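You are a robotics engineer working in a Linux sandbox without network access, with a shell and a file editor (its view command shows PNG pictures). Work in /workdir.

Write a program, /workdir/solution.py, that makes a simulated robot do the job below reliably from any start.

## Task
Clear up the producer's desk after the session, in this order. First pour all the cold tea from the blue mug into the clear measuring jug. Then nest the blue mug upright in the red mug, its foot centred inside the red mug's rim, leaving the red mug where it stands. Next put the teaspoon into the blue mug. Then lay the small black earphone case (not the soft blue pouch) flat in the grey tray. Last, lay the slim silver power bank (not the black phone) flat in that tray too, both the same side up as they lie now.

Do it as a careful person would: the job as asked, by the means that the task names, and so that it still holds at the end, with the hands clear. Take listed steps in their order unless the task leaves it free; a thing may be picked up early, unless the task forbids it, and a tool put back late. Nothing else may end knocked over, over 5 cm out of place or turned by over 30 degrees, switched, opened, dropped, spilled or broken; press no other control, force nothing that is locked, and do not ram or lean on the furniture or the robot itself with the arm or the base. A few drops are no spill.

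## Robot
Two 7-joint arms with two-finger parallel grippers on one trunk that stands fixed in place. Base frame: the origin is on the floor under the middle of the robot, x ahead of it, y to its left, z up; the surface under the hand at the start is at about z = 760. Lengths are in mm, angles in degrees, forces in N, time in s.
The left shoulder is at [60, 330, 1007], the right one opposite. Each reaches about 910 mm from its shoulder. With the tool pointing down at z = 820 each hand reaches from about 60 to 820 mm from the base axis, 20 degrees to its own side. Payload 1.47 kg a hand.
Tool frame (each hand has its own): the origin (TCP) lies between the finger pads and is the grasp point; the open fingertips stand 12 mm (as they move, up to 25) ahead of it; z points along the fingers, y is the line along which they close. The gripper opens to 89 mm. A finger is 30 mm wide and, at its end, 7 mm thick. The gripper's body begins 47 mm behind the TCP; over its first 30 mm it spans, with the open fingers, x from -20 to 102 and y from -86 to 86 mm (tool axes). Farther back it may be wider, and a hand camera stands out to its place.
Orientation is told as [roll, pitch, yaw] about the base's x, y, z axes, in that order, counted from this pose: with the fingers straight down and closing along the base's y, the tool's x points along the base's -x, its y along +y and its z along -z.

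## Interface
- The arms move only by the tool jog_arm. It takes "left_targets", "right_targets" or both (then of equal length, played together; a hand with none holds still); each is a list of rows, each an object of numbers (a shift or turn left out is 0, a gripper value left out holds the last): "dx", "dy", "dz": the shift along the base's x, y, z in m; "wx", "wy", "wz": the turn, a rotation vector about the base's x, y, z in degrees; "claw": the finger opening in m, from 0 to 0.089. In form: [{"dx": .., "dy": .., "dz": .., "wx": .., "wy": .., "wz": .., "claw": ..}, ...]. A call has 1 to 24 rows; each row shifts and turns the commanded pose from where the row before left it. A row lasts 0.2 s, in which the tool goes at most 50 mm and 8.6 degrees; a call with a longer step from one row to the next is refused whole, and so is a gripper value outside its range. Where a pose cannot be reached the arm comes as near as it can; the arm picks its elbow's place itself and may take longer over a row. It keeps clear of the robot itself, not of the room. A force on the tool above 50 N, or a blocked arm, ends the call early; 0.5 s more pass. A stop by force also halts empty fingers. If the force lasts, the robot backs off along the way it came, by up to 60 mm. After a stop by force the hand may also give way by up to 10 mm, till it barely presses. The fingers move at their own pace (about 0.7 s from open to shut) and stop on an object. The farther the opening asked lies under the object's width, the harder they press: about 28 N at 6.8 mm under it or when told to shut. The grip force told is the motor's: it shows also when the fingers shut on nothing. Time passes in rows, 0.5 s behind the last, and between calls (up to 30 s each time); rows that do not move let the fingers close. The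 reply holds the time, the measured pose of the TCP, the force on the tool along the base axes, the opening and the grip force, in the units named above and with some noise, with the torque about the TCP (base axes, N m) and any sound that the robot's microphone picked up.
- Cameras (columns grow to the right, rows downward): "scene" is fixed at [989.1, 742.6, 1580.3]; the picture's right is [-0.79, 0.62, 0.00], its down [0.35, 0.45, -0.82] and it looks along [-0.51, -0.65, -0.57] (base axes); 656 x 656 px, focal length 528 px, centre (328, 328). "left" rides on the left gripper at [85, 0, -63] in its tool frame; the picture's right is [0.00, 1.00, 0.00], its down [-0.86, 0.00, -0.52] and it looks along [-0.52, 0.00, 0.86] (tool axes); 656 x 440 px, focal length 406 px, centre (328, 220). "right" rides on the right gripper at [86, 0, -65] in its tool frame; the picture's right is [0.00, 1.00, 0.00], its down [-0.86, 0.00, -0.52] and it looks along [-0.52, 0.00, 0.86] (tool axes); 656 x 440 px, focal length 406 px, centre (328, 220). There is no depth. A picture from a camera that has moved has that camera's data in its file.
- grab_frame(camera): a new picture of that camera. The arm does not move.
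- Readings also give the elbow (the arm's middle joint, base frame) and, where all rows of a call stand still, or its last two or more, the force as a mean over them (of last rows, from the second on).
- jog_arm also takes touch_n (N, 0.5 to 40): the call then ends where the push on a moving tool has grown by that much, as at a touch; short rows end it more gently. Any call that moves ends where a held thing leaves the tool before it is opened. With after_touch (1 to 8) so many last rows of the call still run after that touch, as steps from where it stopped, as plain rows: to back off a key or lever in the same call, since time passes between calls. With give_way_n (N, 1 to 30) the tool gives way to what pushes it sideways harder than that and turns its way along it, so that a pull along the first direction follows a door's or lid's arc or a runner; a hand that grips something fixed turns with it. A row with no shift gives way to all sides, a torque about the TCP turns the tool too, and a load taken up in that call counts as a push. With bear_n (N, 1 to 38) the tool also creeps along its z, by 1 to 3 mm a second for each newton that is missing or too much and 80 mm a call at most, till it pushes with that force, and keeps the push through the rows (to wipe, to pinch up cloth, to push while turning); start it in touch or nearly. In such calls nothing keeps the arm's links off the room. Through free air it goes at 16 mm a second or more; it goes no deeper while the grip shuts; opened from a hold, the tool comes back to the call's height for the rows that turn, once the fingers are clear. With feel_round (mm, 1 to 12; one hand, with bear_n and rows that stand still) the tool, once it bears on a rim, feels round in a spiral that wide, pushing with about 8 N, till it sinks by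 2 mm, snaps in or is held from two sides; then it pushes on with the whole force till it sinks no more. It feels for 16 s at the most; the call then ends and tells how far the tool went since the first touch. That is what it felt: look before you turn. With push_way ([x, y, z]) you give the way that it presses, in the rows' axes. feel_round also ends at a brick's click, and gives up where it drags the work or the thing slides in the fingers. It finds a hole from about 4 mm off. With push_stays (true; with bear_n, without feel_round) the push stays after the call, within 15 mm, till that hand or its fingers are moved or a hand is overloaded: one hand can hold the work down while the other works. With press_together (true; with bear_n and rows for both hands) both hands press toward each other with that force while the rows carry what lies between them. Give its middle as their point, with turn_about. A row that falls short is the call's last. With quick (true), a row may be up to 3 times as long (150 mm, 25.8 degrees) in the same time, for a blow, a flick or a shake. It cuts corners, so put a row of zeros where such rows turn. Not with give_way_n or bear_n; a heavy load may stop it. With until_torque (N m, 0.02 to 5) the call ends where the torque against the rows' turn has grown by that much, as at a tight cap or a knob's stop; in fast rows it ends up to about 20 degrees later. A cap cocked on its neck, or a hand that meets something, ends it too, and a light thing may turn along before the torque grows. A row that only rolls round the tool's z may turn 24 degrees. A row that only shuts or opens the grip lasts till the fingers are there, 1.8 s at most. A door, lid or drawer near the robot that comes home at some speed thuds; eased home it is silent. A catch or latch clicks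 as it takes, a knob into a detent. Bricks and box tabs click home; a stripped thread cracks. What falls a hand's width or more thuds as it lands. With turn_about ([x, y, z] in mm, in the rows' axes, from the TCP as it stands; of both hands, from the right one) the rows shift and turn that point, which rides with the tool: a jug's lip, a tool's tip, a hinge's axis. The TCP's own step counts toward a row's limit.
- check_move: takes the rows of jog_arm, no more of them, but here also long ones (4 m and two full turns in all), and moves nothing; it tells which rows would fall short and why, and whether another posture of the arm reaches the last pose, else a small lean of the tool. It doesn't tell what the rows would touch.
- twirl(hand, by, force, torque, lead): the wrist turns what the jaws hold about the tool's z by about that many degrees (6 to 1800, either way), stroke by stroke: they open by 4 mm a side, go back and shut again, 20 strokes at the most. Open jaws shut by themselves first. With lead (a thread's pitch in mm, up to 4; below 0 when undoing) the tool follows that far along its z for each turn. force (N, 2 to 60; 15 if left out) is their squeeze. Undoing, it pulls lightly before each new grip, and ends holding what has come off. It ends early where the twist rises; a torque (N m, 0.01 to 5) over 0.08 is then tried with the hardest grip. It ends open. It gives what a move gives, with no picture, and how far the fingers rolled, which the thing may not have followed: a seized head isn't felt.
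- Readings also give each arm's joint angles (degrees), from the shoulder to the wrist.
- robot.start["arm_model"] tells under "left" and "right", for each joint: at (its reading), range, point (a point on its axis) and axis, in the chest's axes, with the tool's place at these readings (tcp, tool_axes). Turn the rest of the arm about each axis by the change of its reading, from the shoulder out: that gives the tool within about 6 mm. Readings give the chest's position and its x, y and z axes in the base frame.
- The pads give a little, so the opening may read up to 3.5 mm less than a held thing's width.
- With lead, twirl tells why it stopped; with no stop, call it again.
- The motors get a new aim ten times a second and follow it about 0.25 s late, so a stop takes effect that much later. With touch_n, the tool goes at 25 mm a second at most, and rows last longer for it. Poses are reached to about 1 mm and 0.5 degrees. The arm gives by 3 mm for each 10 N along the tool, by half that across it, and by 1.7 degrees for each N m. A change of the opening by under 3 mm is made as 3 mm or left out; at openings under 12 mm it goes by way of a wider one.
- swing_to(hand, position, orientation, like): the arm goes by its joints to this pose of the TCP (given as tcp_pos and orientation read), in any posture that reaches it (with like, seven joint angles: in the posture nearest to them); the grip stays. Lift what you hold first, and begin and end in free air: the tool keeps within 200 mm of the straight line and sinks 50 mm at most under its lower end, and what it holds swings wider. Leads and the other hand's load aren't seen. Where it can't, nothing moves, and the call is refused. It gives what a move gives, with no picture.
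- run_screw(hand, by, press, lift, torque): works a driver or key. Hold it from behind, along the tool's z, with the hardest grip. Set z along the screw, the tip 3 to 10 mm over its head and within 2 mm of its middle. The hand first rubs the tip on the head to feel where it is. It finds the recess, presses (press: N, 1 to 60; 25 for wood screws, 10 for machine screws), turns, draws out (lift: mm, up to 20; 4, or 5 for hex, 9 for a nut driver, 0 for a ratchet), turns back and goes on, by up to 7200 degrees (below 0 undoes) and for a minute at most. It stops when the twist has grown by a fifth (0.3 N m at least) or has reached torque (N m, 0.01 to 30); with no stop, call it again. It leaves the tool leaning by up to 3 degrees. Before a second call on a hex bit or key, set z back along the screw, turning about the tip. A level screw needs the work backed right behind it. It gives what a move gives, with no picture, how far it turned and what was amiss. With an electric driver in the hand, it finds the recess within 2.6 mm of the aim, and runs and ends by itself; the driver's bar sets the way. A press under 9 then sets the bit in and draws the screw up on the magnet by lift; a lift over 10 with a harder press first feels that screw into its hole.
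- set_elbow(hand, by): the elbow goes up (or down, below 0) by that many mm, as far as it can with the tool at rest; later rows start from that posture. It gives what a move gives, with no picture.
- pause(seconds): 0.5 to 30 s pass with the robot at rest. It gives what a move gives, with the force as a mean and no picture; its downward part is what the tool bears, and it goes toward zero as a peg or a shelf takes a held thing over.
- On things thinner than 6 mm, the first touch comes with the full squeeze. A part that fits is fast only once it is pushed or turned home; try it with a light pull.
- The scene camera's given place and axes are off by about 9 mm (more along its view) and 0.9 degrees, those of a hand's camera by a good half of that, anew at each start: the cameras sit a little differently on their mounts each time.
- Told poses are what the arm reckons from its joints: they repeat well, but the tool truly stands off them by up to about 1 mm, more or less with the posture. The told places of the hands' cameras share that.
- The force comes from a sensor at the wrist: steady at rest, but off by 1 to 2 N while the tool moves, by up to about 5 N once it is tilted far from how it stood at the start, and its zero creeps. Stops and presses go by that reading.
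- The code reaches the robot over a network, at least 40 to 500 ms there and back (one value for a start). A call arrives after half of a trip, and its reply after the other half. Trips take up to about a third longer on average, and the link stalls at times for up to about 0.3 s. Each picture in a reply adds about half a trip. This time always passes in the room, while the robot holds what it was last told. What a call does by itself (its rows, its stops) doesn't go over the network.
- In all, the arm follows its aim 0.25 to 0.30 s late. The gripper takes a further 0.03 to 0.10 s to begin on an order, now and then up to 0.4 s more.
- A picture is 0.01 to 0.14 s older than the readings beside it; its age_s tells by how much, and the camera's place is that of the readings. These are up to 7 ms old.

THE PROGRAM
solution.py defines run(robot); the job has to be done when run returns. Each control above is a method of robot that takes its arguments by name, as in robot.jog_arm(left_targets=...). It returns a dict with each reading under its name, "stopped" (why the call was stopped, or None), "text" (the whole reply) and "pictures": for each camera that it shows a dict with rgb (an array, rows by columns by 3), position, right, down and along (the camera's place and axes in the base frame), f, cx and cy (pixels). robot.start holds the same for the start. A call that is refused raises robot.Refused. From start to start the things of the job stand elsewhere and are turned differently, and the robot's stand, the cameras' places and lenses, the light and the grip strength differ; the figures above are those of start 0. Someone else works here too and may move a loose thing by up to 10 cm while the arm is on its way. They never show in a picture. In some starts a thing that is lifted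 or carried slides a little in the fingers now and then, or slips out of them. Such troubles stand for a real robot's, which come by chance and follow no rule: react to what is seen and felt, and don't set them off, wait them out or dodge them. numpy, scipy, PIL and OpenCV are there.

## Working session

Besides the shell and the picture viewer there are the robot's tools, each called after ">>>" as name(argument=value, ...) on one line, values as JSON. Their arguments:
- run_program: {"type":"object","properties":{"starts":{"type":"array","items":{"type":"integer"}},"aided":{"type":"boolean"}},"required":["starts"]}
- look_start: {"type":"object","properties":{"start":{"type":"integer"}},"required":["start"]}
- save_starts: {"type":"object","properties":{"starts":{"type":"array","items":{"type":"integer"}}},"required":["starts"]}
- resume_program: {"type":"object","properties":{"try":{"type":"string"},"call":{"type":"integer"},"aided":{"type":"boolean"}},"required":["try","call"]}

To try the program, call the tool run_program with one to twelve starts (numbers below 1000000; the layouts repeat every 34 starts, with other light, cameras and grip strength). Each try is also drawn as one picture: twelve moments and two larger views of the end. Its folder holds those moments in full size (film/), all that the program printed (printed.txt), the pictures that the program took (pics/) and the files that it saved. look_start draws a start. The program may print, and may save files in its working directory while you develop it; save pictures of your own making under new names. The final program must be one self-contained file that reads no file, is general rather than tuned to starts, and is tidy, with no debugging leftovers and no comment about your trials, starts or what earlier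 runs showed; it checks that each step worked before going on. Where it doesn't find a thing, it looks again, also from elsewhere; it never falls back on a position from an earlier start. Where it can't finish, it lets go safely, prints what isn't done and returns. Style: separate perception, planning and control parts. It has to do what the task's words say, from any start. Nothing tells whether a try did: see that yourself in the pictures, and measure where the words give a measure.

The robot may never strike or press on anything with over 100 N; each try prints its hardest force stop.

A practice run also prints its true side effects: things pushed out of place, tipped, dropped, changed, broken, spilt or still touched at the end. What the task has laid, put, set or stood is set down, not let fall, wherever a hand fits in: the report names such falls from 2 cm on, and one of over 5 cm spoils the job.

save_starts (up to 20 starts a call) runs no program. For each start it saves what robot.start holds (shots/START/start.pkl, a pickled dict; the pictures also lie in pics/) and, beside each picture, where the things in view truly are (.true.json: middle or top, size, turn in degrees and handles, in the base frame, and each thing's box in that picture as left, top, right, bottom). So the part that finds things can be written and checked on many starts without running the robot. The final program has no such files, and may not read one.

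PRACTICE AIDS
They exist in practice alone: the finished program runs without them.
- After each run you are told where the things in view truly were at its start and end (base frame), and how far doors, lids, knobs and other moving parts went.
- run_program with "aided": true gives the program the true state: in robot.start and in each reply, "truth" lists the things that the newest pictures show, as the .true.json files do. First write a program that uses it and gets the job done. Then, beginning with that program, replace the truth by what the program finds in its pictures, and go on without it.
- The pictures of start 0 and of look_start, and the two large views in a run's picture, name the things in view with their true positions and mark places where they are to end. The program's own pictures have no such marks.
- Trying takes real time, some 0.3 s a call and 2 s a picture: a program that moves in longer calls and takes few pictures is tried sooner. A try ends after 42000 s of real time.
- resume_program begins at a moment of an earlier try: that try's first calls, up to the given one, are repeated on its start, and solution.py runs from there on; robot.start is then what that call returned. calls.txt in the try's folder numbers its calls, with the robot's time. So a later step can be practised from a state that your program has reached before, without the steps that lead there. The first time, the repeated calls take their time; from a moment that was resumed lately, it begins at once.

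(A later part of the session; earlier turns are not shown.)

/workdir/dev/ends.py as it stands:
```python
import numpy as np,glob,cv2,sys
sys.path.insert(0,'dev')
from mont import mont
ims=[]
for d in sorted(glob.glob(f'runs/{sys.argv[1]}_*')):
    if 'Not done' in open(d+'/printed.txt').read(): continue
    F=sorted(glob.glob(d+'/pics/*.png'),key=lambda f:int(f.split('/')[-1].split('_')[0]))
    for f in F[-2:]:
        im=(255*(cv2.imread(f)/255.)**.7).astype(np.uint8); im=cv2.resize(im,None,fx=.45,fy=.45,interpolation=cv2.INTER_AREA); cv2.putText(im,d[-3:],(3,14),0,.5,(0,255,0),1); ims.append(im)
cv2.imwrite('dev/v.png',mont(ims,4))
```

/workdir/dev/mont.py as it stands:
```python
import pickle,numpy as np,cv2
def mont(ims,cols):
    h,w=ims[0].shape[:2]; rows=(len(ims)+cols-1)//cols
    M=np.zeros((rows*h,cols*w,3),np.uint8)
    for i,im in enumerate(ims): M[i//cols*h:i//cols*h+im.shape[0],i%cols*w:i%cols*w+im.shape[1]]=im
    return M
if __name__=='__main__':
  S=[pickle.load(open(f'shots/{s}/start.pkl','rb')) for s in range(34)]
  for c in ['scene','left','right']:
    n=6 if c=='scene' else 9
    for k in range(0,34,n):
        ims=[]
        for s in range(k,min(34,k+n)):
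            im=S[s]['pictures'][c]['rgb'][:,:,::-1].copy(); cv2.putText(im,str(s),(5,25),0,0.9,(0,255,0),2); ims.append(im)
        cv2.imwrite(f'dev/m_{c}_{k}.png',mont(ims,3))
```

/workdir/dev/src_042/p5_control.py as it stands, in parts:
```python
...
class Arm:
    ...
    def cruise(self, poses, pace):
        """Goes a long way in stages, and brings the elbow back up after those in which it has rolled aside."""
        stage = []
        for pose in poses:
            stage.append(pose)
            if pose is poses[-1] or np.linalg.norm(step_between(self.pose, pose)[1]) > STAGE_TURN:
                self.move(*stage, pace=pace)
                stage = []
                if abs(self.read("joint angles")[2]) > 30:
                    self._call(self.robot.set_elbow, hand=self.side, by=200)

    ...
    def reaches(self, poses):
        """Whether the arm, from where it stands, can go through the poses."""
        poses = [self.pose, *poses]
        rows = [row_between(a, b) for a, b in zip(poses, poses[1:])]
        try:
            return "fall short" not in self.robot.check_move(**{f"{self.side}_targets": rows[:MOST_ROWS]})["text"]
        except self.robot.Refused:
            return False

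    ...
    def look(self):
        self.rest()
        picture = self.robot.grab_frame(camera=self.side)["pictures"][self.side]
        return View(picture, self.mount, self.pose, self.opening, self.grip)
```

View /workdir/dev/v2.png

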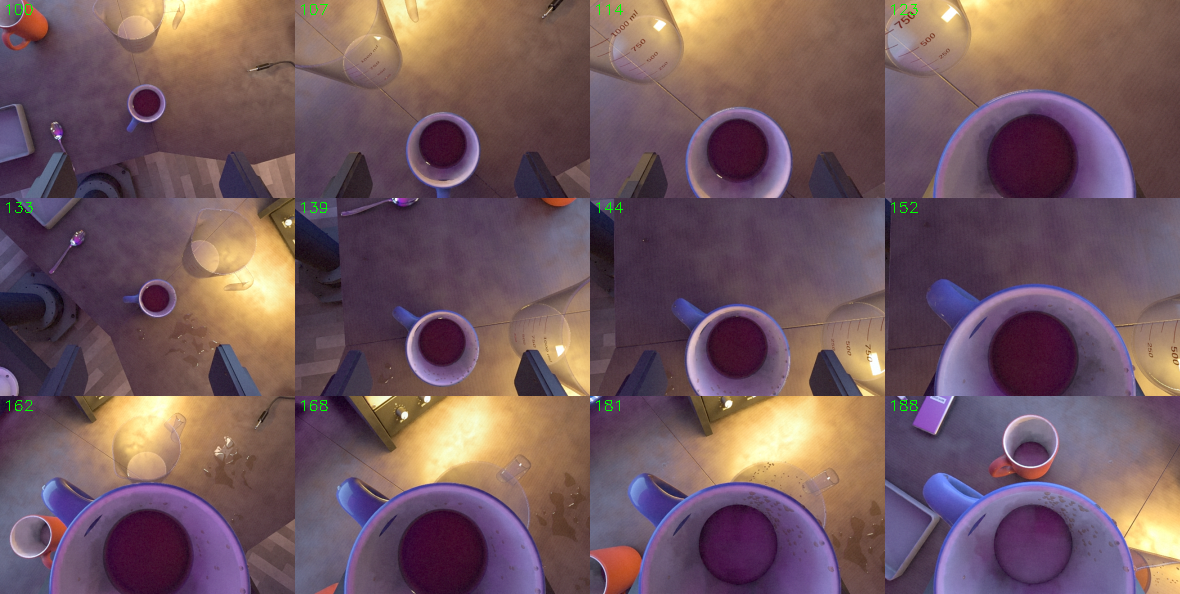

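>>> run_program(starts=[146,147,148,149,150,151,152,153,154,155,156], aided=false)

```text
start 146: the program ran to its end; ended at 537 s after 320 calls; force stops 0; side effects: none; picture: runs/043_start146/film.png
truly, at the start (base frame, mm): mug middle [445.0, -504.0, 807.0], turned -54.0 degrees; measuring jug middle [668.0, -370.0, 832.0], turned 138.0 degrees; mug middle [620.0, -141.0, 807.0], turned 139.0 degrees; teaspoon middle [343.0, -266.0, 767.0], turned 178.0 degrees; earphone case middle [329.0, 369.0, 809.0], turned 103.0 degrees; drive tray top [430.0, -20.0, 763.0], turned -90.0 degrees; slim power bank middle [645.0, -32.0, 766.0], turned -96.0 degrees; drive tray middle [430.0, -20.0, 772.0], turned -90.0 degrees; mobile phone middle [425.0, 169.0, 764.0], turned -93.0 degrees
truly, at the end (base frame, mm): mug middle [651.0, -148.0, 899.0], turned 17.0 degrees; measuring jug middle [668.0, -370.0, 832.0], turned 138.0 degrees; mug middle [620.0, -141.0, 807.0], turned 139.0 degrees; teaspoon middle [633.0, -133.0, 921.0], turned -96.0 degrees; earphone case middle [432.0, -80.0, 779.0], turned 0.0 degrees; drive tray top [430.0, -20.0, 763.0], turned -90.0 degrees; slim power bank middle [432.0, 27.0, 770.0], turned -180.0 degrees; soft pouch middle [437.0, 476.0, 809.0]; right light bar middle [862.0, -542.0, 1091.0], turned -90.0 degrees; padded laptop sleeve middle [415.0, 447.0, 777.0], turned -89.0 degrees; right light bar power key middle [844.0, -542.0, 960.0], slid to -0.0 (shut 0.0, open 3.0)
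truly, parts that move: right light bar power key slides from 0 (shut) to 3 (open) mm: -0 at the start, -0 to -0 on the way, -0 at the end; microphone preamp low cut selector turns from 0 (shut) to 120 (open) degrees: -0 at the start, -0 to -0 on the way, -0 at the end; headphone amplifier singer level knob turns from 0 (shut) to 270 (open) degrees: -0 at the start, -0 to -0 on the way, -0 at the end; microphone preamp pad switch turns from -7 (shut) to 7 (open) degrees: -7 at the start, -7 to -7 on the way, -7 at the end; wide screen power key slides from 0 (shut) to 3 (open) mm: -0 at the start, -0 to -0 on the way, -0 at the end; headphone amplifier drums level knob turns from 0 (shut) to 270 (open) degrees: -0 at the start, -0 to -0 on the way, -0 at the end; microphone preamp gain knob turns from 0 (shut) to 270 (open) degrees: -0 at the start, -0 to -0 on the way, -0 at the end
Setback: the teaspoon left the fingers
The desk is cleared.

start 147: the program ran to its end; ended at 523 s after 345 calls; force stops 0; side effects: none; picture: runs/043_start147/film.png
truly, at the start (base frame, mm): mug middle [412.0, -383.0, 807.0], turned 99.0 degrees; measuring jug middle [680.0, -435.0, 832.0], turned -74.0 degrees; mug middle [609.0, -98.0, 807.0], turned -11.0 degrees; teaspoon middle [335.0, -77.0, 767.0], turned 177.0 degrees; earphone case middle [393.0, 456.0, 809.0], turned -139.0 degrees; drive tray top [430.0, 80.0, 763.0], turned -90.0 degrees; slim power bank middle [750.0, 99.0, 766.0], turned -179.0 degrees
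truly, at the end (base frame, mm): mug middle [575.0, -102.0, 899.0], turned -156.0 degrees; measuring jug middle [680.0, -435.0, 832.0], turned -74.0 degrees; mug middle [609.0, -98.0, 807.0], turned -11.0 degrees; teaspoon middle [610.0, -89.0, 921.0], turned -168.0 degrees; earphone case middle [432.0, 19.0, 779.0], turned -180.0 degrees; drive tray top [430.0, 80.0, 763.0], turned -90.0 degrees; slim power bank middle [432.0, 125.0, 770.0], turned -180.0 degrees; right light bar middle [862.0, -442.0, 1091.0], turned -90.0 degrees; soft pouch middle [437.0, 576.0, 809.0]; mobile phone middle [425.0, 269.0, 764.0], turned -93.0 degrees; microphone preamp low cut selector middle [786.0, -529.0, 875.0], turned to -0.0 degrees (shut 0.0, open 120.0); padded laptop sleeve middle [415.0, 547.0, 777.0], turned -89.0 degrees
truly, parts that move: right light bar power key slides from 0 (shut) to 3 (open) mm: -0 at the start, -0 to -0 on the way, -0 at the end; microphone preamp gain knob turns from 0 (shut) to 270 (open) degrees: -0 at the start, -0 to -0 on the way, -0 at the end; microphone preamp low cut selector turns from 0 (shut) to 120 (open) degrees: -0 at the start, -0 to -0 on the way, -0 at the end; microphone preamp pad switch turns from -7 (shut) to 7 (open) degrees: -7 at the start, -7 to -7 on the way, -7 at the end; headphone amplifier singer level knob turns from 0 (shut) to 270 (open) degrees: -0 at the start, -0 to -0 on the way, -0 at the end; headphone amplifier drums level knob turns from 0 (shut) to 270 (open) degrees: -0 at the start, -0 to -0 on the way, -0 at the end; headphone amplifier guest level knob turns from 0 (shut) to 270 (open) degrees: -0 at the start, -0 to -0 on the way, -0 at the end; left light bar power key slides from 0 (shut) to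 3 (open) mm: -0 at the start, -0 to -0 on the way, -0 at the end
Setback: the power bank left the fingers
The desk is cleared.

start 148: the program ran to its end; ended at 417 s after 285 calls; force stops 0; side effects: none; picture: runs/043_start148/film.png
truly, at the start (base frame, mm): mug middle [418.0, -295.0, 807.0], turned 123.0 degrees; measuring jug middle [741.0, -444.0, 832.0], turned 7.0 degrees; mug middle [618.0, -109.0, 807.0], turned -108.0 degrees; teaspoon middle [380.0, -133.0, 767.0], turned 26.0 degrees; earphone case middle [444.0, 458.0, 809.0], turned -150.0 degrees; drive tray top [480.0, 80.0, 763.0], turned -90.0 degrees; slim power bank middle [693.0, 52.0, 766.0], turned 146.0 degrees
truly, at the end (base frame, mm): mug middle [610.0, -103.0, 899.0], turned -141.0 degrees; measuring jug middle [741.0, -444.0, 832.0], turned 7.0 degrees; mug middle [618.0, -109.0, 807.0], turned -108.0 degrees; teaspoon middle [640.0, -99.0, 920.0], turned 152.0 degrees; earphone case middle [481.0, 19.0, 779.0], turned 180.0 degrees; drive tray top [480.0, 80.0, 763.0], turned -90.0 degrees; slim power bank middle [482.0, 123.0, 770.0], turned 0.0 degrees; right light bar middle [912.0, -442.0, 1091.0], turned -90.0 degrees; soft pouch middle [487.0, 576.0, 809.0]; mobile phone middle [475.0, 269.0, 764.0], turned -93.0 degrees; right light bar power key middle [894.0, -442.0, 960.0], slid to -0.0 (shut 0.0, open 3.0); padded laptop sleeve middle [465.0, 547.0, 777.0], turned -89.0 degrees
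truly, parts that move: right light bar power key slides from 0 (shut) to 3 (open) mm: -0 at the start, -0 to -0 on the way, -0 at the end; headphone amplifier singer level knob turns from 0 (shut) to 270 (open) degrees: -0 at the start, -0 to -0 on the way, -0 at the end; headphone amplifier drums level knob turns from 0 (shut) to 270 (open) degrees: -0 at the start, -0 to -0 on the way, -0 at the end; headphone amplifier guest level knob turns from 0 (shut) to 270 (open) degrees: -0 at the start, -0 to -0 on the way, -0 at the end; microphone preamp gain knob turns from 0 (shut) to 270 (open) degrees: -0 at the start, -0 to -0 on the way, -0 at the end; microphone preamp low cut selector turns from 0 (shut) to 120 (open) degrees: -0 at the start, -0 to -0 on the way, -0 at the end; microphone preamp pad switch turns from -7 (shut) to 7 (open) degrees: -7 at the start, -7 to -7 on the way, -7 at the end; headphone amplifier power switch turns from -7 (shut) to 7 (open) degrees: -7 at the start, -7 to -7 on the way, -7 at the end
The desk is cleared.

start 149: the program ran to its end; ended at 433 s after 286 calls; force stops 0; side effects: none; picture: runs/043_start149/film.png
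truly, at the start (base frame, mm): mug middle [438.0, -383.0, 807.0], turned 150.0 degrees; measuring jug middle [762.0, -568.0, 832.0], turned 77.0 degrees; mug middle [652.0, -255.0, 807.0], turned 139.0 degrees; teaspoon middle [450.0, -250.0, 767.0], turned 0.0 degrees; earphone case middle [342.0, 483.0, 809.0], turned -9.0 degrees; drive tray top [480.0, -70.0, 763.0], turned -90.0 degrees; slim power bank middle [721.0, -88.0, 766.0], turned -77.0 degrees; mobile phone middle [475.0, 119.0, 764.0], turned -93.0 degrees; drive tray middle [480.0, -70.0, 772.0], turned -90.0 degrees
truly, at the end (base frame, mm): mug middle [651.0, -278.0, 899.0], turned -143.0 degrees; measuring jug middle [762.0, -568.0, 832.0], turned 77.0 degrees; mug middle [652.0, -255.0, 807.0], turned 139.0 degrees; teaspoon middle [673.0, -285.0, 921.0], turned 119.0 degrees; earphone case middle [479.0, -20.0, 779.0], turned -180.0 degrees; drive tray top [480.0, -70.0, 763.0], turned -90.0 degrees; slim power bank middle [480.0, -125.0, 770.0], turned 0.0 degrees; soft pouch middle [487.0, 426.0, 809.0]; padded laptop sleeve middle [465.0, 397.0, 777.0], turned -89.0 degrees
truly, parts that move: microphone preamp gain knob turns from 0 (shut) to 270 (open) degrees: -0 at the start, -0 to -0 on the way, -0 at the end; microphone preamp low cut selector turns from 0 (shut) to 120 (open) degrees: -0 at the start, -0 to -0 on the way, -0 at the end; headphone amplifier singer level knob turns from 0 (shut) to 270 (open) degrees: -0 at the start, -0 to -0 on the way, -0 at the end; headphone amplifier drums level knob turns from 0 (shut) to 270 (open) degrees: -0 at the start, -0 to -0 on the way, -0 at the end; wide screen power key slides from 0 (shut) to 3 (open) mm: -0 at the start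, -0 to -0 on the way, -0 at the end; headphone amplifier guest level knob turns from 0 (shut) to 270 (open) degrees: -0 at the start, -0 to -0 on the way, -0 at the end; right light bar power key slides from 0 (shut) to 3 (open) mm: -0 at the start, -0 to -0 on the way, -0 at the end; microphone preamp pad switch turns from -7 (shut) to 7 (open) degrees: -7 at the start, -7 to -7 on the way, -7 at the end
The desk is cleared.

start 150: the program ran to its end; ended at 602 s after 351 calls; force stops 0; side effects: none; picture: runs/043_start150/film.png
truly, at the start (base frame, mm): mug middle [360.0, -422.0, 807.0], turned 176.0 degrees; measuring jug middle [694.0, -433.0, 832.0], turned 71.0 degrees; mug middle [660.0, 72.0, 807.0], turned -98.0 degrees; teaspoon middle [375.0, -85.0, 767.0], turned 7.0 degrees; earphone case middle [287.0, 542.0, 809.0], turned -178.0 degrees; drive tray top [430.0, 80.0, 763.0], turned -90.0 degrees; slim power bank middle [719.0, -91.0, 766.0], turned 16.0 degrees; drive tray middle [430.0, 80.0, 772.0], turned -90.0 degrees; mobile phone middle [425.0, 269.0, 764.0], turned -93.0 degrees
truly, at the end (base frame, mm): mug middle [677.0, 80.0, 899.0], turned -35.0 degrees; measuring jug middle [694.0, -433.0, 832.0], turned 71.0 degrees; mug middle [659.0, 72.0, 807.0], turned -98.0 degrees; teaspoon middle [680.0, 81.0, 921.0], turned 145.0 degrees; earphone case middle [428.0, 19.0, 779.0], turned 0.0 degrees; drive tray top [430.0, 80.0, 763.0], turned -90.0 degrees; slim power bank middle [430.0, 124.0, 770.0], turned 0.0 degrees; right light bar middle [862.0, -442.0, 1091.0], turned -90.0 degrees; soft pouch middle [437.0, 576.0, 809.0]; microphone preamp gain knob middle [801.0, -471.0, 875.0], turned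 to -0.0 degrees (shut 0.0, open 270.0); mobile phone middle [425.0, 269.0, 764.0], turned -93.0 degrees; microphone preamp low cut selector middle [786.0, -529.0, 875.0], turned to -0.0 degrees (shut 0.0, open 120.0); padded laptop sleeve middle [415.0, 547.0, 777.0], turned -89.0 degrees
truly, parts that move: microphone preamp gain knob turns from 0 (shut) to 270 (open) degrees: -0 at the start, -0 to -0 on the way, -0 at the end; microphone preamp low cut selector turns from 0 (shut) to 120 (open) degrees: -0 at the start, -0 to -0 on the way, -0 at the end; microphone preamp pad switch turns from -7 (shut) to 7 (open) degrees: -7 at the start, -7 to -7 on the way, -7 at the end; headphone amplifier singer level knob turns from 0 (shut) to 270 (open) degrees: -0 at the start, -0 to -0 on the way, -0 at the end; headphone amplifier drums level knob turns from 0 (shut) to 270 (open) degrees: -0 at the start, -0 to -0 on the way, -0 at the end; headphone amplifier guest level knob turns from 0 (shut) to 270 (open) degrees: -0 at the start, -0 to -0 on the way, -0 at the end; right light bar power key slides from 0 (shut) to 3 (open) mm: -0 at the start, -0 to -0 on the way, -0 at the end; microphone preamp phantom power switch turns from -7 (shut) to 7 (open) degrees: -7 at the start, -7 to -7 on the way, -7 at the end
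Setback: the blue mug has slid in the fingers
Setback: the teaspoon left the fingers
The desk is cleared.

start 151: the program ran to its end; ended at 430 s after 288 calls; force stops 0; side effects: none; picture: runs/043_start151/film.png
truly, at the start (base frame, mm): mug middle [449.0, -468.0, 807.0], turned 55.0 degrees; measuring jug middle [699.0, -355.0, 832.0], turned -180.0 degrees; mug middle [483.0, -299.0, 807.0], turned 24.0 degrees; teaspoon middle [626.0, -107.0, 767.0], turned -89.0 degrees; earphone case middle [365.0, 418.0, 809.0], turned -160.0 degrees; drive tray top [480.0, -20.0, 763.0], turned -90.0 degrees; slim power bank middle [752.0, -114.0, 766.0], turned -77.0 degrees
truly, at the end (base frame, mm): mug middle [451.0, -315.0, 898.0], turned -152.0 degrees; measuring jug middle [699.0, -355.0, 832.0], turned -180.0 degrees; mug middle [483.0, -299.0, 807.0], turned 24.0 degrees; teaspoon middle [476.0, -323.0, 921.0], turned 113.0 degrees; earphone case middle [479.0, -82.0, 779.0], turned 180.0 degrees; drive tray top [480.0, -20.0, 763.0], turned -90.0 degrees; slim power bank middle [481.0, 24.0, 770.0], turned 0.0 degrees; soft pouch middle [487.0, 476.0, 809.0]; padded laptop sleeve middle [465.0, 447.0, 777.0], turned -89.0 degrees; right light bar middle [912.0, -542.0, 1091.0], turned -90.0 degrees
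truly, parts that move: right light bar power key slides from 0 (shut) to 3 (open) mm: -0 at the start, -0 to -0 on the way, -0 at the end; headphone amplifier singer level knob turns from 0 (shut) to 270 (open) degrees: -0 at the start, -0 to -0 on the way, -0 at the end; microphone preamp gain knob turns from 0 (shut) to 270 (open) degrees: -0 at the start, -0 to -0 on the way, -0 at the end; microphone preamp low cut selector turns from 0 (shut) to 120 (open) degrees: -0 at the start, -0 to -0 on the way, -0 at the end; microphone preamp pad switch turns from -7 (shut) to 7 (open) degrees: -7 at the start, -7 to -7 on the way, -7 at the end; headphone amplifier drums level knob turns from 0 (shut) to 270 (open) degrees: -0 at the start, -0 to -0 on the way, -0 at the end; headphone amplifier guest level knob turns from 0 (shut) to 270 (open) degrees: -0 at the start, -0 to -0 on the way, -0 at the end
The desk is cleared.

start 152: the program ran to its end; ended at 535 s after 306 calls; force stops 0; side effects: none; picture: runs/043_start152/film.png
truly, at the start (base frame, mm): mug middle [451.0, -338.0, 807.0], turned -95.0 degrees; measuring jug middle [613.0, -368.0, 832.0], turned -22.0 degrees; mug middle [701.0, 13.0, 807.0], turned 65.0 degrees; teaspoon middle [317.0, -211.0, 767.0], turned -59.0 degrees; earphone case middle [297.0, 407.0, 809.0], turned 180.0 degrees; drive tray top [430.0, 30.0, 763.0], turned -90.0 degrees; slim power bank middle [565.0, 70.0, 766.0], turned 83.0 degrees
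truly, at the end (base frame, mm): mug middle [713.0, -6.0, 898.0], turned -10.0 degrees; measuring jug middle [613.0, -369.0, 832.0], turned -22.0 degrees; mug middle [701.0, 13.0, 807.0], turned 66.0 degrees; teaspoon middle [714.0, 7.0, 920.0], turned -163.0 degrees; earphone case middle [431.0, -30.0, 779.0], turned -179.0 degrees; drive tray top [430.0, 30.0, 763.0], turned -90.0 degrees; slim power bank middle [431.0, 84.0, 770.0], turned 0.0 degrees; right light bar middle [862.0, -492.0, 1091.0], turned -90.0 degrees; soft pouch middle [437.0, 526.0, 809.0]; padded laptop sleeve middle [415.0, 497.0, 777.0], turned -89.0 degrees; microphone preamp gain knob middle [801.0, -520.0, 875.0], turned to -0.0 degrees (shut 0.0, open 270.0); mobile phone middle [425.0, 219.0, 764.0], turned -93.0 degrees
truly, parts that move: microphone preamp gain knob turns from 0 (shut) to 270 (open) degrees: -0 at the start, -0 to -0 on the way, -0 at the end; left light bar power key slides from 0 (shut) to 3 (open) mm: -0 at the start, -0 to -0 on the way, -0 at the end; microphone preamp low cut selector turns from 0 (shut) to 120 (open) degrees: -0 at the start, -0 to -0 on the way, -0 at the end; microphone preamp pad switch turns from -7 (shut) to 7 (open) degrees: -7 at the start, -7 to -7 on the way, -7 at the end; headphone amplifier singer level knob turns from 0 (shut) to 270 (open) degrees: -0 at the start, -0 to -0 on the way, -0 at the end; headphone amplifier drums level knob turns from 0 (shut) to 270 (open) degrees: -0 at the start, -0 to -0 on the way, -0 at the end; headphone amplifier guest level knob turns from 0 (shut) to 270 (open) degrees: -0 at the start, -0 to -0 on the way, -0 at the end; right light bar power key slides from 0 (shut) to 3 (open) mm: -0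 at the start, -0 to -0 on the way, -0 at the end
Setback: the teaspoon left the fingers
The desk is cleared.

start 153: the program ran to its end; ended at 408 s after 272 calls; force stops 0; side effects: none; picture: runs/043_start153/film.png
truly, at the start (base frame, mm): mug middle [511.0, -215.0, 807.0], turned 73.0 degrees; measuring jug middle [730.0, -377.0, 832.0], turned -8.0 degrees; mug middle [739.0, -29.0, 807.0], turned -148.0 degrees; teaspoon middle [488.0, -61.0, 767.0], turned -19.0 degrees; earphone case middle [369.0, 621.0, 809.0], turned 4.0 degrees; drive tray top [480.0, 130.0, 763.0], turned -90.0 degrees; slim power bank middle [764.0, 134.0, 766.0], turned -8.0 degrees; drive tray middle [480.0, 130.0, 772.0], turned -90.0 degrees
truly, at the end (base frame, mm): mug middle [736.0, -16.0, 899.0], turned 171.0 degrees; measuring jug middle [730.0, -377.0, 832.0], turned -8.0 degrees; mug middle [739.0, -28.0, 807.0], turned -148.0 degrees; earphone case middle [479.0, 69.0, 779.0], turned -180.0 degrees; drive tray top [480.0, 130.0, 763.0], turned -90.0 degrees; slim power bank middle [480.0, 176.0, 770.0], turned 1.0 degrees; right light bar middle [912.0, -392.0, 1091.0], turned -90.0 degrees; mobile phone middle [475.0, 319.0, 764.0], turned -93.0 degrees
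truly, parts that move: microphone preamp gain knob turns from 0 (shut) to 270 (open) degrees: -0 at the start, -0 to -0 on the way, -0 at the end; headphone amplifier drums level knob turns from 0 (shut) to 270 (open) degrees: -0 at the start, -0 to -0 on the way, -0 at the end; headphone amplifier singer level knob turns from 0 (shut) to 270 (open) degrees: -0 at the start, -0 to -0 on the way, -0 at the end; headphone amplifier guest level knob turns from 0 (shut) to 270 (open) degrees: -0 at the start, -0 to -0 on the way, -0 at the end; microphone preamp low cut selector turns from 0 (shut) to 120 (open) degrees: -0 at the start, -0 to -0 on the way, -0 at the end; microphone preamp pad switch turns from -7 (shut) to 7 (open) degrees: -7 at the start, -7 to -7 on the way, -7 at the end; microphone preamp phantom power switch turns from -7 (shut) to 7 (open) degrees: -7 at the start, -7 to -7 on the way, -7 at the end; wide screen power key slides from 0 (shut) to 3 (open) mm: -0 at the start, -0 to -0 on the way, -0 at the end
The desk is cleared.

start 154: the program ran to its end; ended at 529 s after 343 calls; force stops 0; side effects: spilled 79 ml or g; water jug was pushed out of place; something was spilt; picture: runs/043_start154/film.png
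truly, at the start (base frame, mm): mug middle [460.0, -340.0, 807.0], turned -96.0 degrees; measuring jug middle [773.0, -395.0, 832.0], turned -145.0 degrees; mug middle [789.0, 70.0, 807.0], turned -96.0 degrees; teaspoon middle [448.0, -170.0, 767.0], turned -19.0 degrees; earphone case middle [567.0, 462.0, 809.0], turned 112.0 degrees; drive tray top [530.0, 80.0, 763.0], turned -90.0 degrees; slim power bank middle [776.0, -126.0, 766.0], turned 160.0 degrees
truly, at the end (base frame, mm): mug middle [789.0, 70.0, 899.0], turned -95.0 degrees; measuring jug middle [788.0, -378.0, 832.0], turned -176.0 degrees; mug middle [789.0, 70.0, 807.0], turned -96.0 degrees; teaspoon middle [807.0, 79.0, 921.0], turned 146.0 degrees; earphone case middle [530.0, 17.0, 779.0], turned 0.0 degrees; drive tray top [530.0, 80.0, 763.0], turned -90.0 degrees; slim power bank middle [531.0, 126.0, 770.0], turned 180.0 degrees; soft pouch middle [537.0, 576.0, 809.0]; mobile phone middle [525.0, 269.0, 764.0], turned -93.0 degrees
truly, parts that move: microphone preamp gain knob turns from 0 (shut) to 270 (open) degrees: -0 at the start, -0 to -0 on the way, -0 at the end; microphone preamp low cut selector turns from 0 (shut) to 120 (open) degrees: -0 at the start, -0 to -0 on the way, -0 at the end; headphone amplifier singer level knob turns from 0 (shut) to 270 (open) degrees: -0 at the start, -0 to -0 on the way, -0 at the end; headphone amplifier drums level knob turns from 0 (shut) to 270 (open) degrees: -0 at the start, -0 to -0 on the way, -0 at the end; headphone amplifier guest level knob turns from 0 (shut) to 270 (open) degrees: -0 at the start, -0 to -0 on the way, -0 at the end; microphone preamp pad switch turns from -7 (shut) to 7 (open) degrees: -7 at the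 start, -7 to -7 on the way, -7 at the end; wide screen power key slides from 0 (shut) to 3 (open) mm: -0 at the start, -0 to -0 on the way, -0 at the end; right light bar power key slides from 0 (shut) to 3 (open) mm: -0 at the start, -0 to -0 on the way, -0 at the end
Setback: no way is in reach
Setback: the blue mug did not come to rest as expected
Setback: the blue mug did not come to rest as expected
Setback: the right hand fell short
Setback: the blue mug left the fingers
The desk is cleared.

start 155: the program ran to its end; ended at 402 s after 272 calls; force stops 0; side effects: none; picture: runs/043_start155/film.png
truly, at the start (base frame, mm): mug middle [517.0, -441.0, 807.0], turned -86.0 degrees; measuring jug middle [681.0, -498.0, 832.0], turned -75.0 degrees; mug middle [694.0, -310.0, 807.0], turned 35.0 degrees; teaspoon middle [533.0, -222.0, 767.0], turned -62.0 degrees; earphone case middle [357.0, 441.0, 809.0], turned 53.0 degrees; drive tray top [480.0, 30.0, 763.0], turned -90.0 degrees; slim power bank middle [785.0, -10.0, 766.0], turned -16.0 degrees
truly, at the end (base frame, mm): mug middle [691.0, -333.0, 900.0], turned -46.0 degrees; measuring jug middle [681.0, -498.0, 832.0], turned -75.0 degrees; mug middle [694.0, -310.0, 807.0], turned 35.0 degrees; teaspoon middle [700.0, -327.0, 925.0], turned 161.0 degrees; earphone case middle [481.0, -30.0, 779.0], turned 0.0 degrees; drive tray top [480.0, 30.0, 763.0], turned -90.0 degrees; slim power bank middle [481.0, 75.0, 770.0], turned 0.0 degrees; soft pouch middle [487.0, 526.0, 809.0]; right light bar middle [912.0, -492.0, 1091.0], turned -90.0 degrees; padded laptop sleeve middle [465.0, 497.0, 777.0], turned -89.0 degrees; mobile phone middle [475.0, 219.0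, 764.0], turned -93.0 degrees; right light bar power key middle [894.0, -492.0, 960.0], slid to -0.0 (shut 0.0, open 3.0)
truly, parts that move: right light bar power key slides from 0 (shut) to 3 (open) mm: -0 at the start, -0 to -0 on the way, -0 at the end; upper screen power key slides from 0 (shut) to 3 (open) mm: -0 at the start, -0 to -0 on the way, -0 at the end; headphone amplifier singer level knob turns from 0 (shut) to 270 (open) degrees: -0 at the start, -0 to -0 on the way, -0 at the end; headphone amplifier drums level knob turns from 0 (shut) to 270 (open) degrees: -0 at the start, -0 to -0 on the way, -0 at the end; microphone preamp gain knob turns from 0 (shut) to 270 (open) degrees: -0 at the start, -0 to -0 on the way, -0 at the end; microphone preamp low cut selector turns from 0 (shut) to 120 (open) degrees: -0 at the start, -0 to -0 on the way, -0 at the end; microphone preamp pad switch turns from -7 (shut) to 7 (open) degrees: -7 at the start, -7 to -7 on the way, -7 at the end; headphone amplifier guest level knob turns from 0 (shut) to 270 (open) degrees: -0 at the start, -0 to -0 on the way, -0 at the end
The desk is cleared.

start 156: the program ran to its end; ended at 612 s after 346 calls; force stops 0; side effects: none; picture: runs/043_start156/film.png
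truly, at the start (base frame, mm): mug middle [570.0, -381.0, 807.0], turned 101.0 degrees; measuring jug middle [762.0, -397.0, 832.0], turned -5.0 degrees; mug middle [696.0, -271.0, 807.0], turned 1.0 degrees; teaspoon middle [414.0, -355.0, 767.0], turned -76.0 degrees; earphone case middle [439.0, 314.0, 809.0], turned 22.0 degrees; drive tray top [530.0, -70.0, 763.0], turned -90.0 degrees; slim power bank middle [777.0, -154.0, 766.0], turned -29.0 degrees; mobile phone middle [525.0, 119.0, 764.0], turned -93.0 degrees
truly, at the end (base frame, mm): mug middle [661.0, -265.0, 899.0], turned 161.0 degrees; measuring jug middle [762.0, -397.0, 832.0], turned -5.0 degrees; mug middle [696.0, -271.0, 807.0], turned 1.0 degrees; teaspoon middle [691.0, -285.0, 921.0], turned 134.0 degrees; earphone case middle [530.0, -20.0, 779.0], turned 0.0 degrees; drive tray top [530.0, -70.0, 763.0], turned -90.0 degrees; slim power bank middle [531.0, -127.0, 770.0], turned 180.0 degrees; soft pouch middle [537.0, 426.0, 809.0]; padded laptop sleeve middle [515.0, 397.0, 777.0], turned -89.0 degrees
truly, parts that move: microphone preamp gain knob turns from 0 (shut) to 270 (open) degrees: -0 at the start, -0 to -0 on the way, -0 at the end; headphone amplifier singer level knob turns from 0 (shut) to 270 (open) degrees: -0 at the start, -0 to -0 on the way, -0 at the end; headphone amplifier drums level knob turns from 0 (shut) to 270 (open) degrees: -0 at the start, -0 to -0 on the way, -0 at the end; headphone amplifier guest level knob turns from 0 (shut) to 270 (open) degrees: -0 at the start, -0 to -0 on the way, -0 at the end; left light bar power key slides from 0 (shut) to 3 (open) mm: -0 at the start, -0 to -0 on the way, -0 at the end
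Setback: the teaspoon left the fingers
Setback: the power bank left the fingers
The desk is cleared.
```

View /workdir/runs/043_start154/film.png

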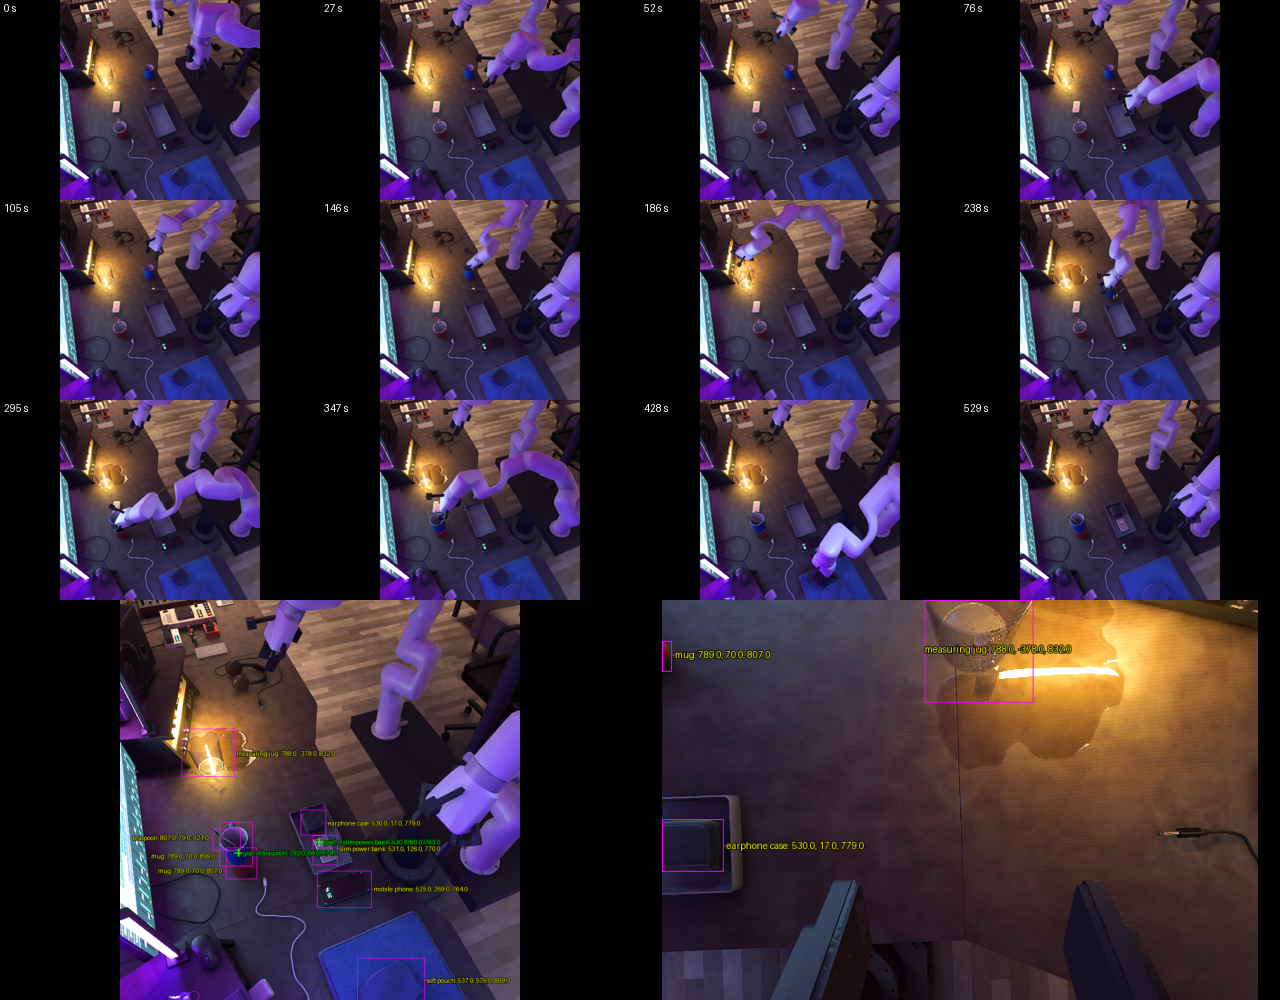

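```bash
cd /workdir; sed -n 66,190p runs/043_start154/calls.txt | sed 's/ s / /; s/jog_arm/jog/; s/grab_frame/GRAB/; s/check_move/chk/; s/set_elbow/elb/' | tr '\n' ';'; echo; ls runs/043_start154/pics | grep png | tr '\n' ' '; python dev/ends.py 043
```

```text
66 106.6 jog;67 107.7 pause;68 107.9 GRAB;69 110.5 jog;70 112.2 elb;71 113.7 jog;72 114.6 elb;73 115.8 pause;74 115.9 GRAB;75 129.6 jog;76 131.1 jog;77 132.3 pause;78 132.4 GRAB;79 134.6 chk;80 135.5 jog;81 137.9 jog;82 139.1 elb;83 140.2 pause;84 140.4 GRAB;85 141.9 jog;86 142.8 elb;87 143.7 jog;88 144.7 elb;89 145.9 pause;90 146.0 GRAB;91 150.3 jog;92 151.6 jog;93 152.7 pause;94 154.2 jog;95 155.4 pause;96 155.5 GRAB;97 155.8 chk;98 160.3 jog;99 161.3 elb;100 164.8 jog;101 166.3 elb;102 167.4 pause;103 167.6 GRAB;104 168.3 chk;105 171.6 jog;106 172.8 elb;107 174.1 jog;108 175.3 elb;109 176.4 pause;110 176.6 GRAB;111 177.3 chk;112 180.4 jog;113 185.7 jog;114 191.0 jog;115 194.6 pause;116 198.3 jog;117 202.0 jog;118 203.1 pause;119 203.3 GRAB;120 203.8 chk;121 203.9 chk;122 204.1 chk;123 206.2 jog;124 207.3 pause;125 207.5 GRAB;126 208.0 chk;127 211.9 jog;128 213.8 elb;129 216.1 jog;130 217.1 elb;131 218.0 jog;132 219.0 jog;133 221.1 jog;134 222.2 pause;135 222.4 GRAB;136 222.9 chk;137 224.7 jog;138 225.8 elb;139 226.8 jog;140 228.9 jog;141 230.0 pause;142 230.2 GRAB;143 230.7 chk;144 233.0 jog;145 234.2 pause;146 234.3 GRAB;147 234.9 chk;148 237.9 jog;149 239.0 jog;150 241.1 jog;151 243.6 jog;152 244.8 elb;153 248.8 swing_to;154 251.1 jog;155 252.1 elb;156 253.2 pause;157 253.3 GRAB;158 256.5 jog;159 256.6 chk;160 257.5 jog;161 261.5 jog;162 263.6 elb;163 264.7 pause;164 264.9 GRAB;165 266.4 jog;166 267.5 elb;167 268.4 jog;168 269.4 elb;169 270.6 pause;170 270.7 GRAB;171 271.8 jog;172 275.9 jog;173 276.9 jog;174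 278.1 pause;175 279.5 jog;176 280.7 pause;177 280.8 GRAB;178 281.2 chk;179 282.4 jog;180 283.6 elb;181 287.3 jog;182 288.3 elb;183 289.4 pause;184 289.6 GRAB;185 290.0 chk;186 292.6 jog;187 293.7 elb;188 294.8 jog;189 296.0 elb;190 297.1 pause;
000_left.png 000_right.png 000_scene.png 005_left.png 008_left.png 013_left.png 020_left.png 025_left.png 030_right.png 034_right.png 039_right.png 045_right.png 049_right.png 055_left.png 062_left.png 068_left.png 078_right.png 083_right.png 090_right.png 095_right.png 102_right.png 109_right.png 116_right.png 124_right.png 132_right.png 143_right.png 149_right.png 160_right.png 168_right.png 172_right.png 185_right.png 193_left.png 199_left.png 207_left.png 214_left.png 222_left.png 253_left.png 262_left.png 268_right.png 277_left.png 281_left.png 304_left.png 307_left.png 313_left.png 316_left.png 325_left.png 336_left.png 340_right.png 347_right.png 350_right.png 360_right.png 372_right.png 376_left.png 380_left.png 383_left.png 
```

View /workdir/dev/v.png

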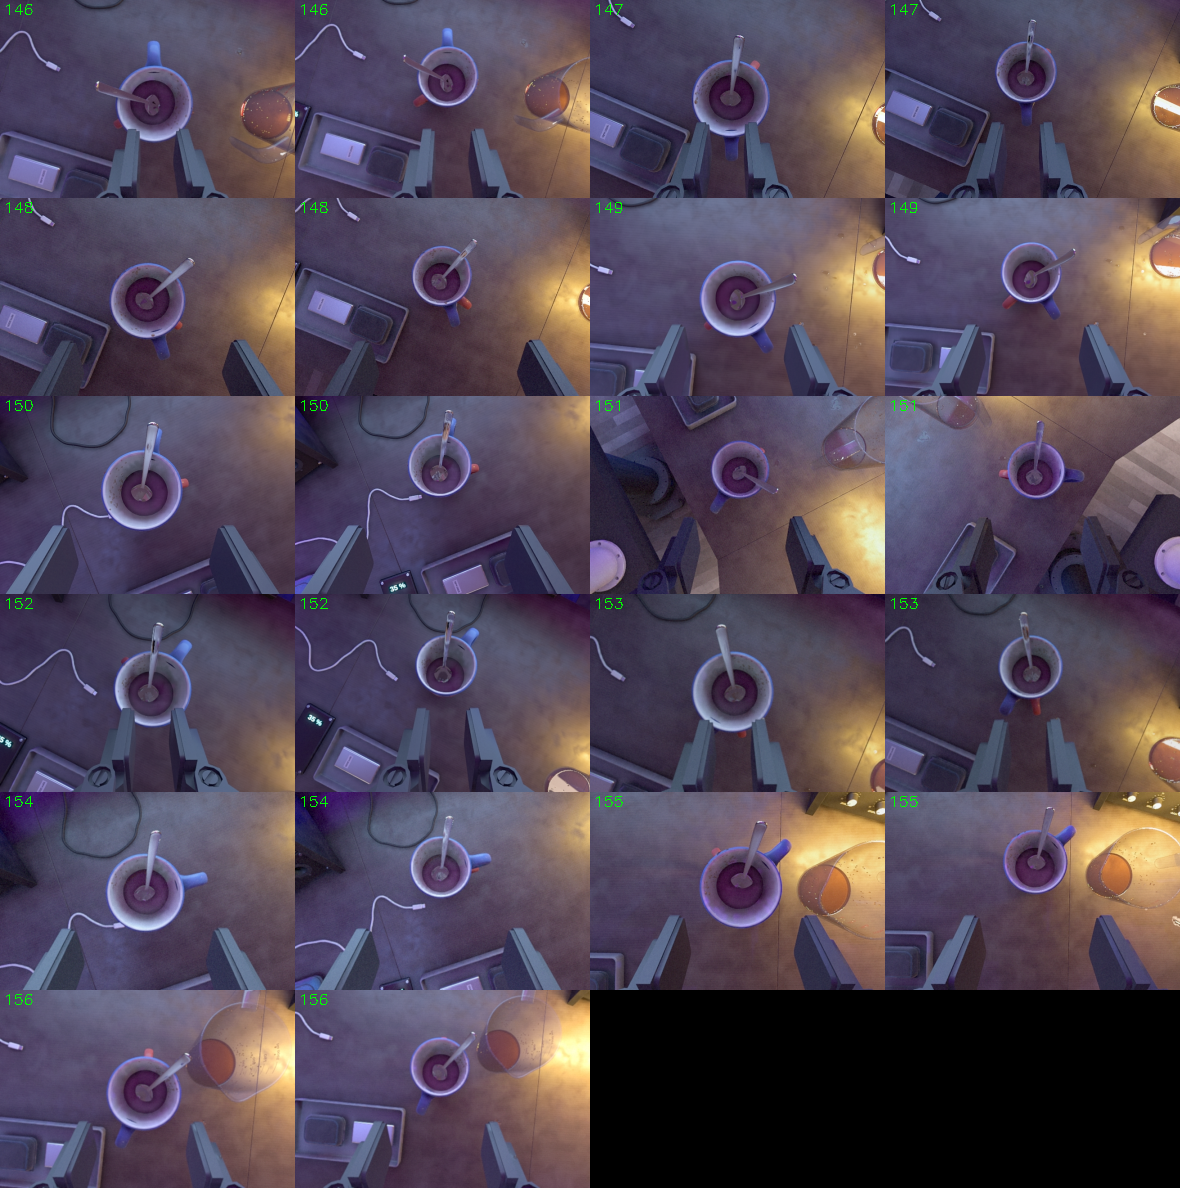

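```bash
cd /workdir; python - <<'EOF'
import sys,cv2,numpy as np; sys.path.insert(0,'dev')
from mont import mont
ims=[]
for n in (95,102,109,116,124,132,143,149,160):
    im=(255*(cv2.imread(f'runs/043_start154/pics/{n:03d}_right.png')/255.)**.7).astype(np.uint8); im=cv2.resize(im,None,fx=.62,fy=.62,interpolation=cv2.INTER_AREA); cv2.putText(im,str(n),(3,14),0,.5,(0,255,0),1); ims.append(im)
cv2.imwrite('dev/v2.png',mont(ims,3))
EOF
cat runs/043_start154/pics/116_right.json | head -c 900
```

```text
{"position": [472.2, -334.5, 960.6], "right": [-0.8235, -0.5673, 0.0021], "down": [-0.5611, 0.8142, -0.1495], "along": [0.083, -0.1243, -0.9888], "f": 406.3, "cx": 328.0, "cy": 220.0, "age_s": 0.03}
```

View /workdir/dev/v2.png

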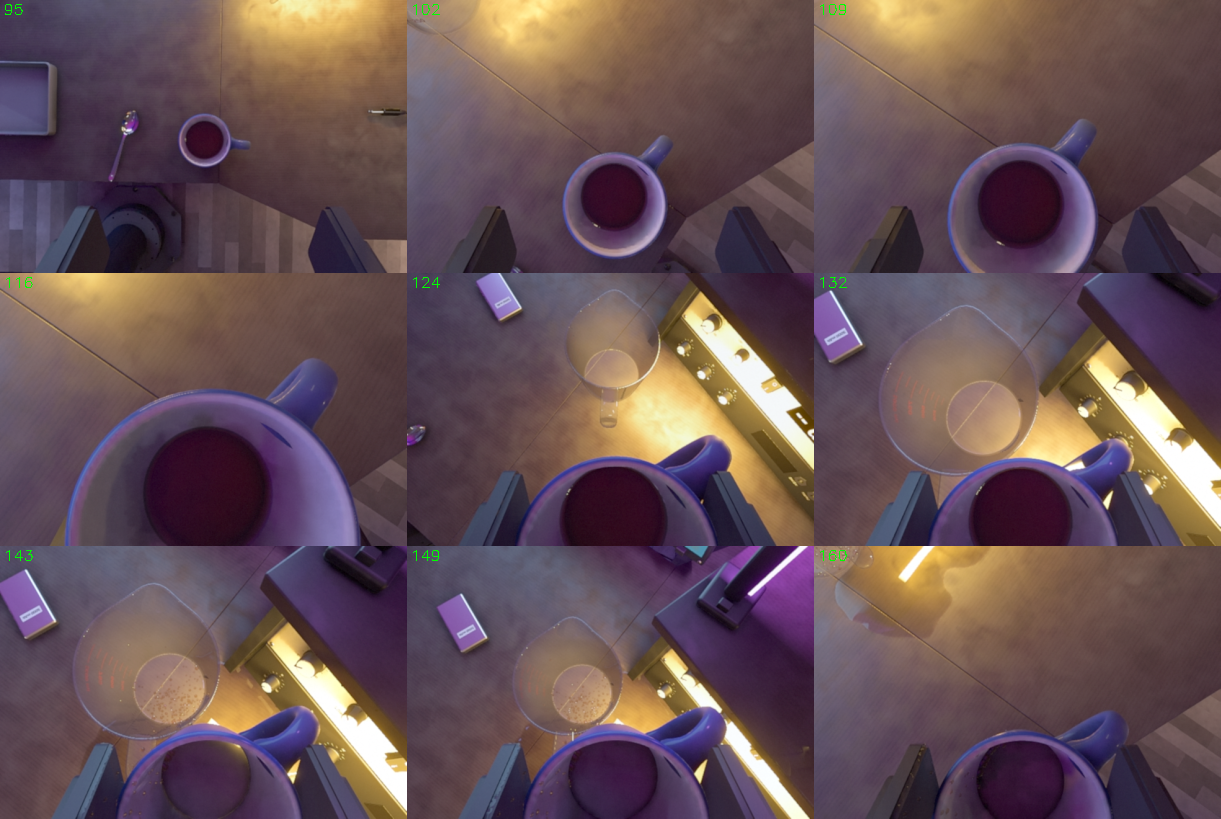

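>>> save_starts(starts=[154])

```text
shots/154: start.pkl, pics/000_scene.true.json, pics/000_right.true.json, pics/000_left.true.json
```

```bash
cd /workdir; ls dev | tr '\n' ' '; ls runs | sed 's/_start/ /' | awk '{a[$1]=a[$1]" "$2} END{for(k in a) print k":"a[k]}' | sort | tail -32; ls runs/*/log.pkl | wc -l
```

```text
R.npy R0.npy R1.npy armov.py base.py build.py cand.pkl cand0.pkl cand1.pkl crops.py data.py drops.py ed.py ends.py ev0.pkl ev1.pkl evalfind.py evalheld.py exp_grasp.py exp_rel.py exp_seat.py feat.py feat2.py final_027.py final_042.py fore.py harness.py kin.py layouts.py lg.py lint.py m_left_0.png m_left_18.png m_left_27.png m_left_9.png m_right_0.png m_right_18.png m_right_27.png m_right_9.png m_scene_0.png m_scene_12.png m_scene_18.png m_scene_24.png m_scene_30.png m_scene_6.png mc.py mean.py meas.py meas2.py mock.py mont.py mount0.npy mounts.pkl nest.pkl nesterr.py o0.txt o1.txt ov.py plan_test.py postures.pkl pourgeo.py pv.py pv2.py release.py report.py resume.py seatlog.py show.py slides.py solution_020.py solution_dev_backup.py src_020 src_027 src_042 src_oracle swing.py t.py t1.py t2.py t3.py t4.py tiles.py tilts.py track.py truecal.py v.png v0.png v1.png v2.png w110.pkl w112.pkl w123.pkl w143.pkl w20.pkl w40.pkl w42.pkl w89.pkl 012: 14 16 17 18 19 20 21 22
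013: 21
014: 21
015: 16 18 21 23 24 25
016: 16
017: 16
018: 25
019: 24
020: 26 27 28 29 30 31 32 33
021: 29
022: 20 29 33 34 35 36 37 38
023: 35 39 40 41 42 43 44 45 46 47
024: 42
025: 42
026: 42
027: 100 101 102 103 104 105 106 107 108 109 110 111
028: 112 113 114 115 116 117 118 119 120 121 122
029: 119
030: 119
031: 119
032: 123 124 125 126 127 128 129 130 131 132 133
033: 128
034: 128
035: 124
036: 124
037: 114 122 126 128
038: 114
039: 126
040: 122
041: 128
042: 134 135 136 137 138 139 140 141 142 143 144 145
043: 146 147 148 149 150 151 152 153 154 155 156
70
```

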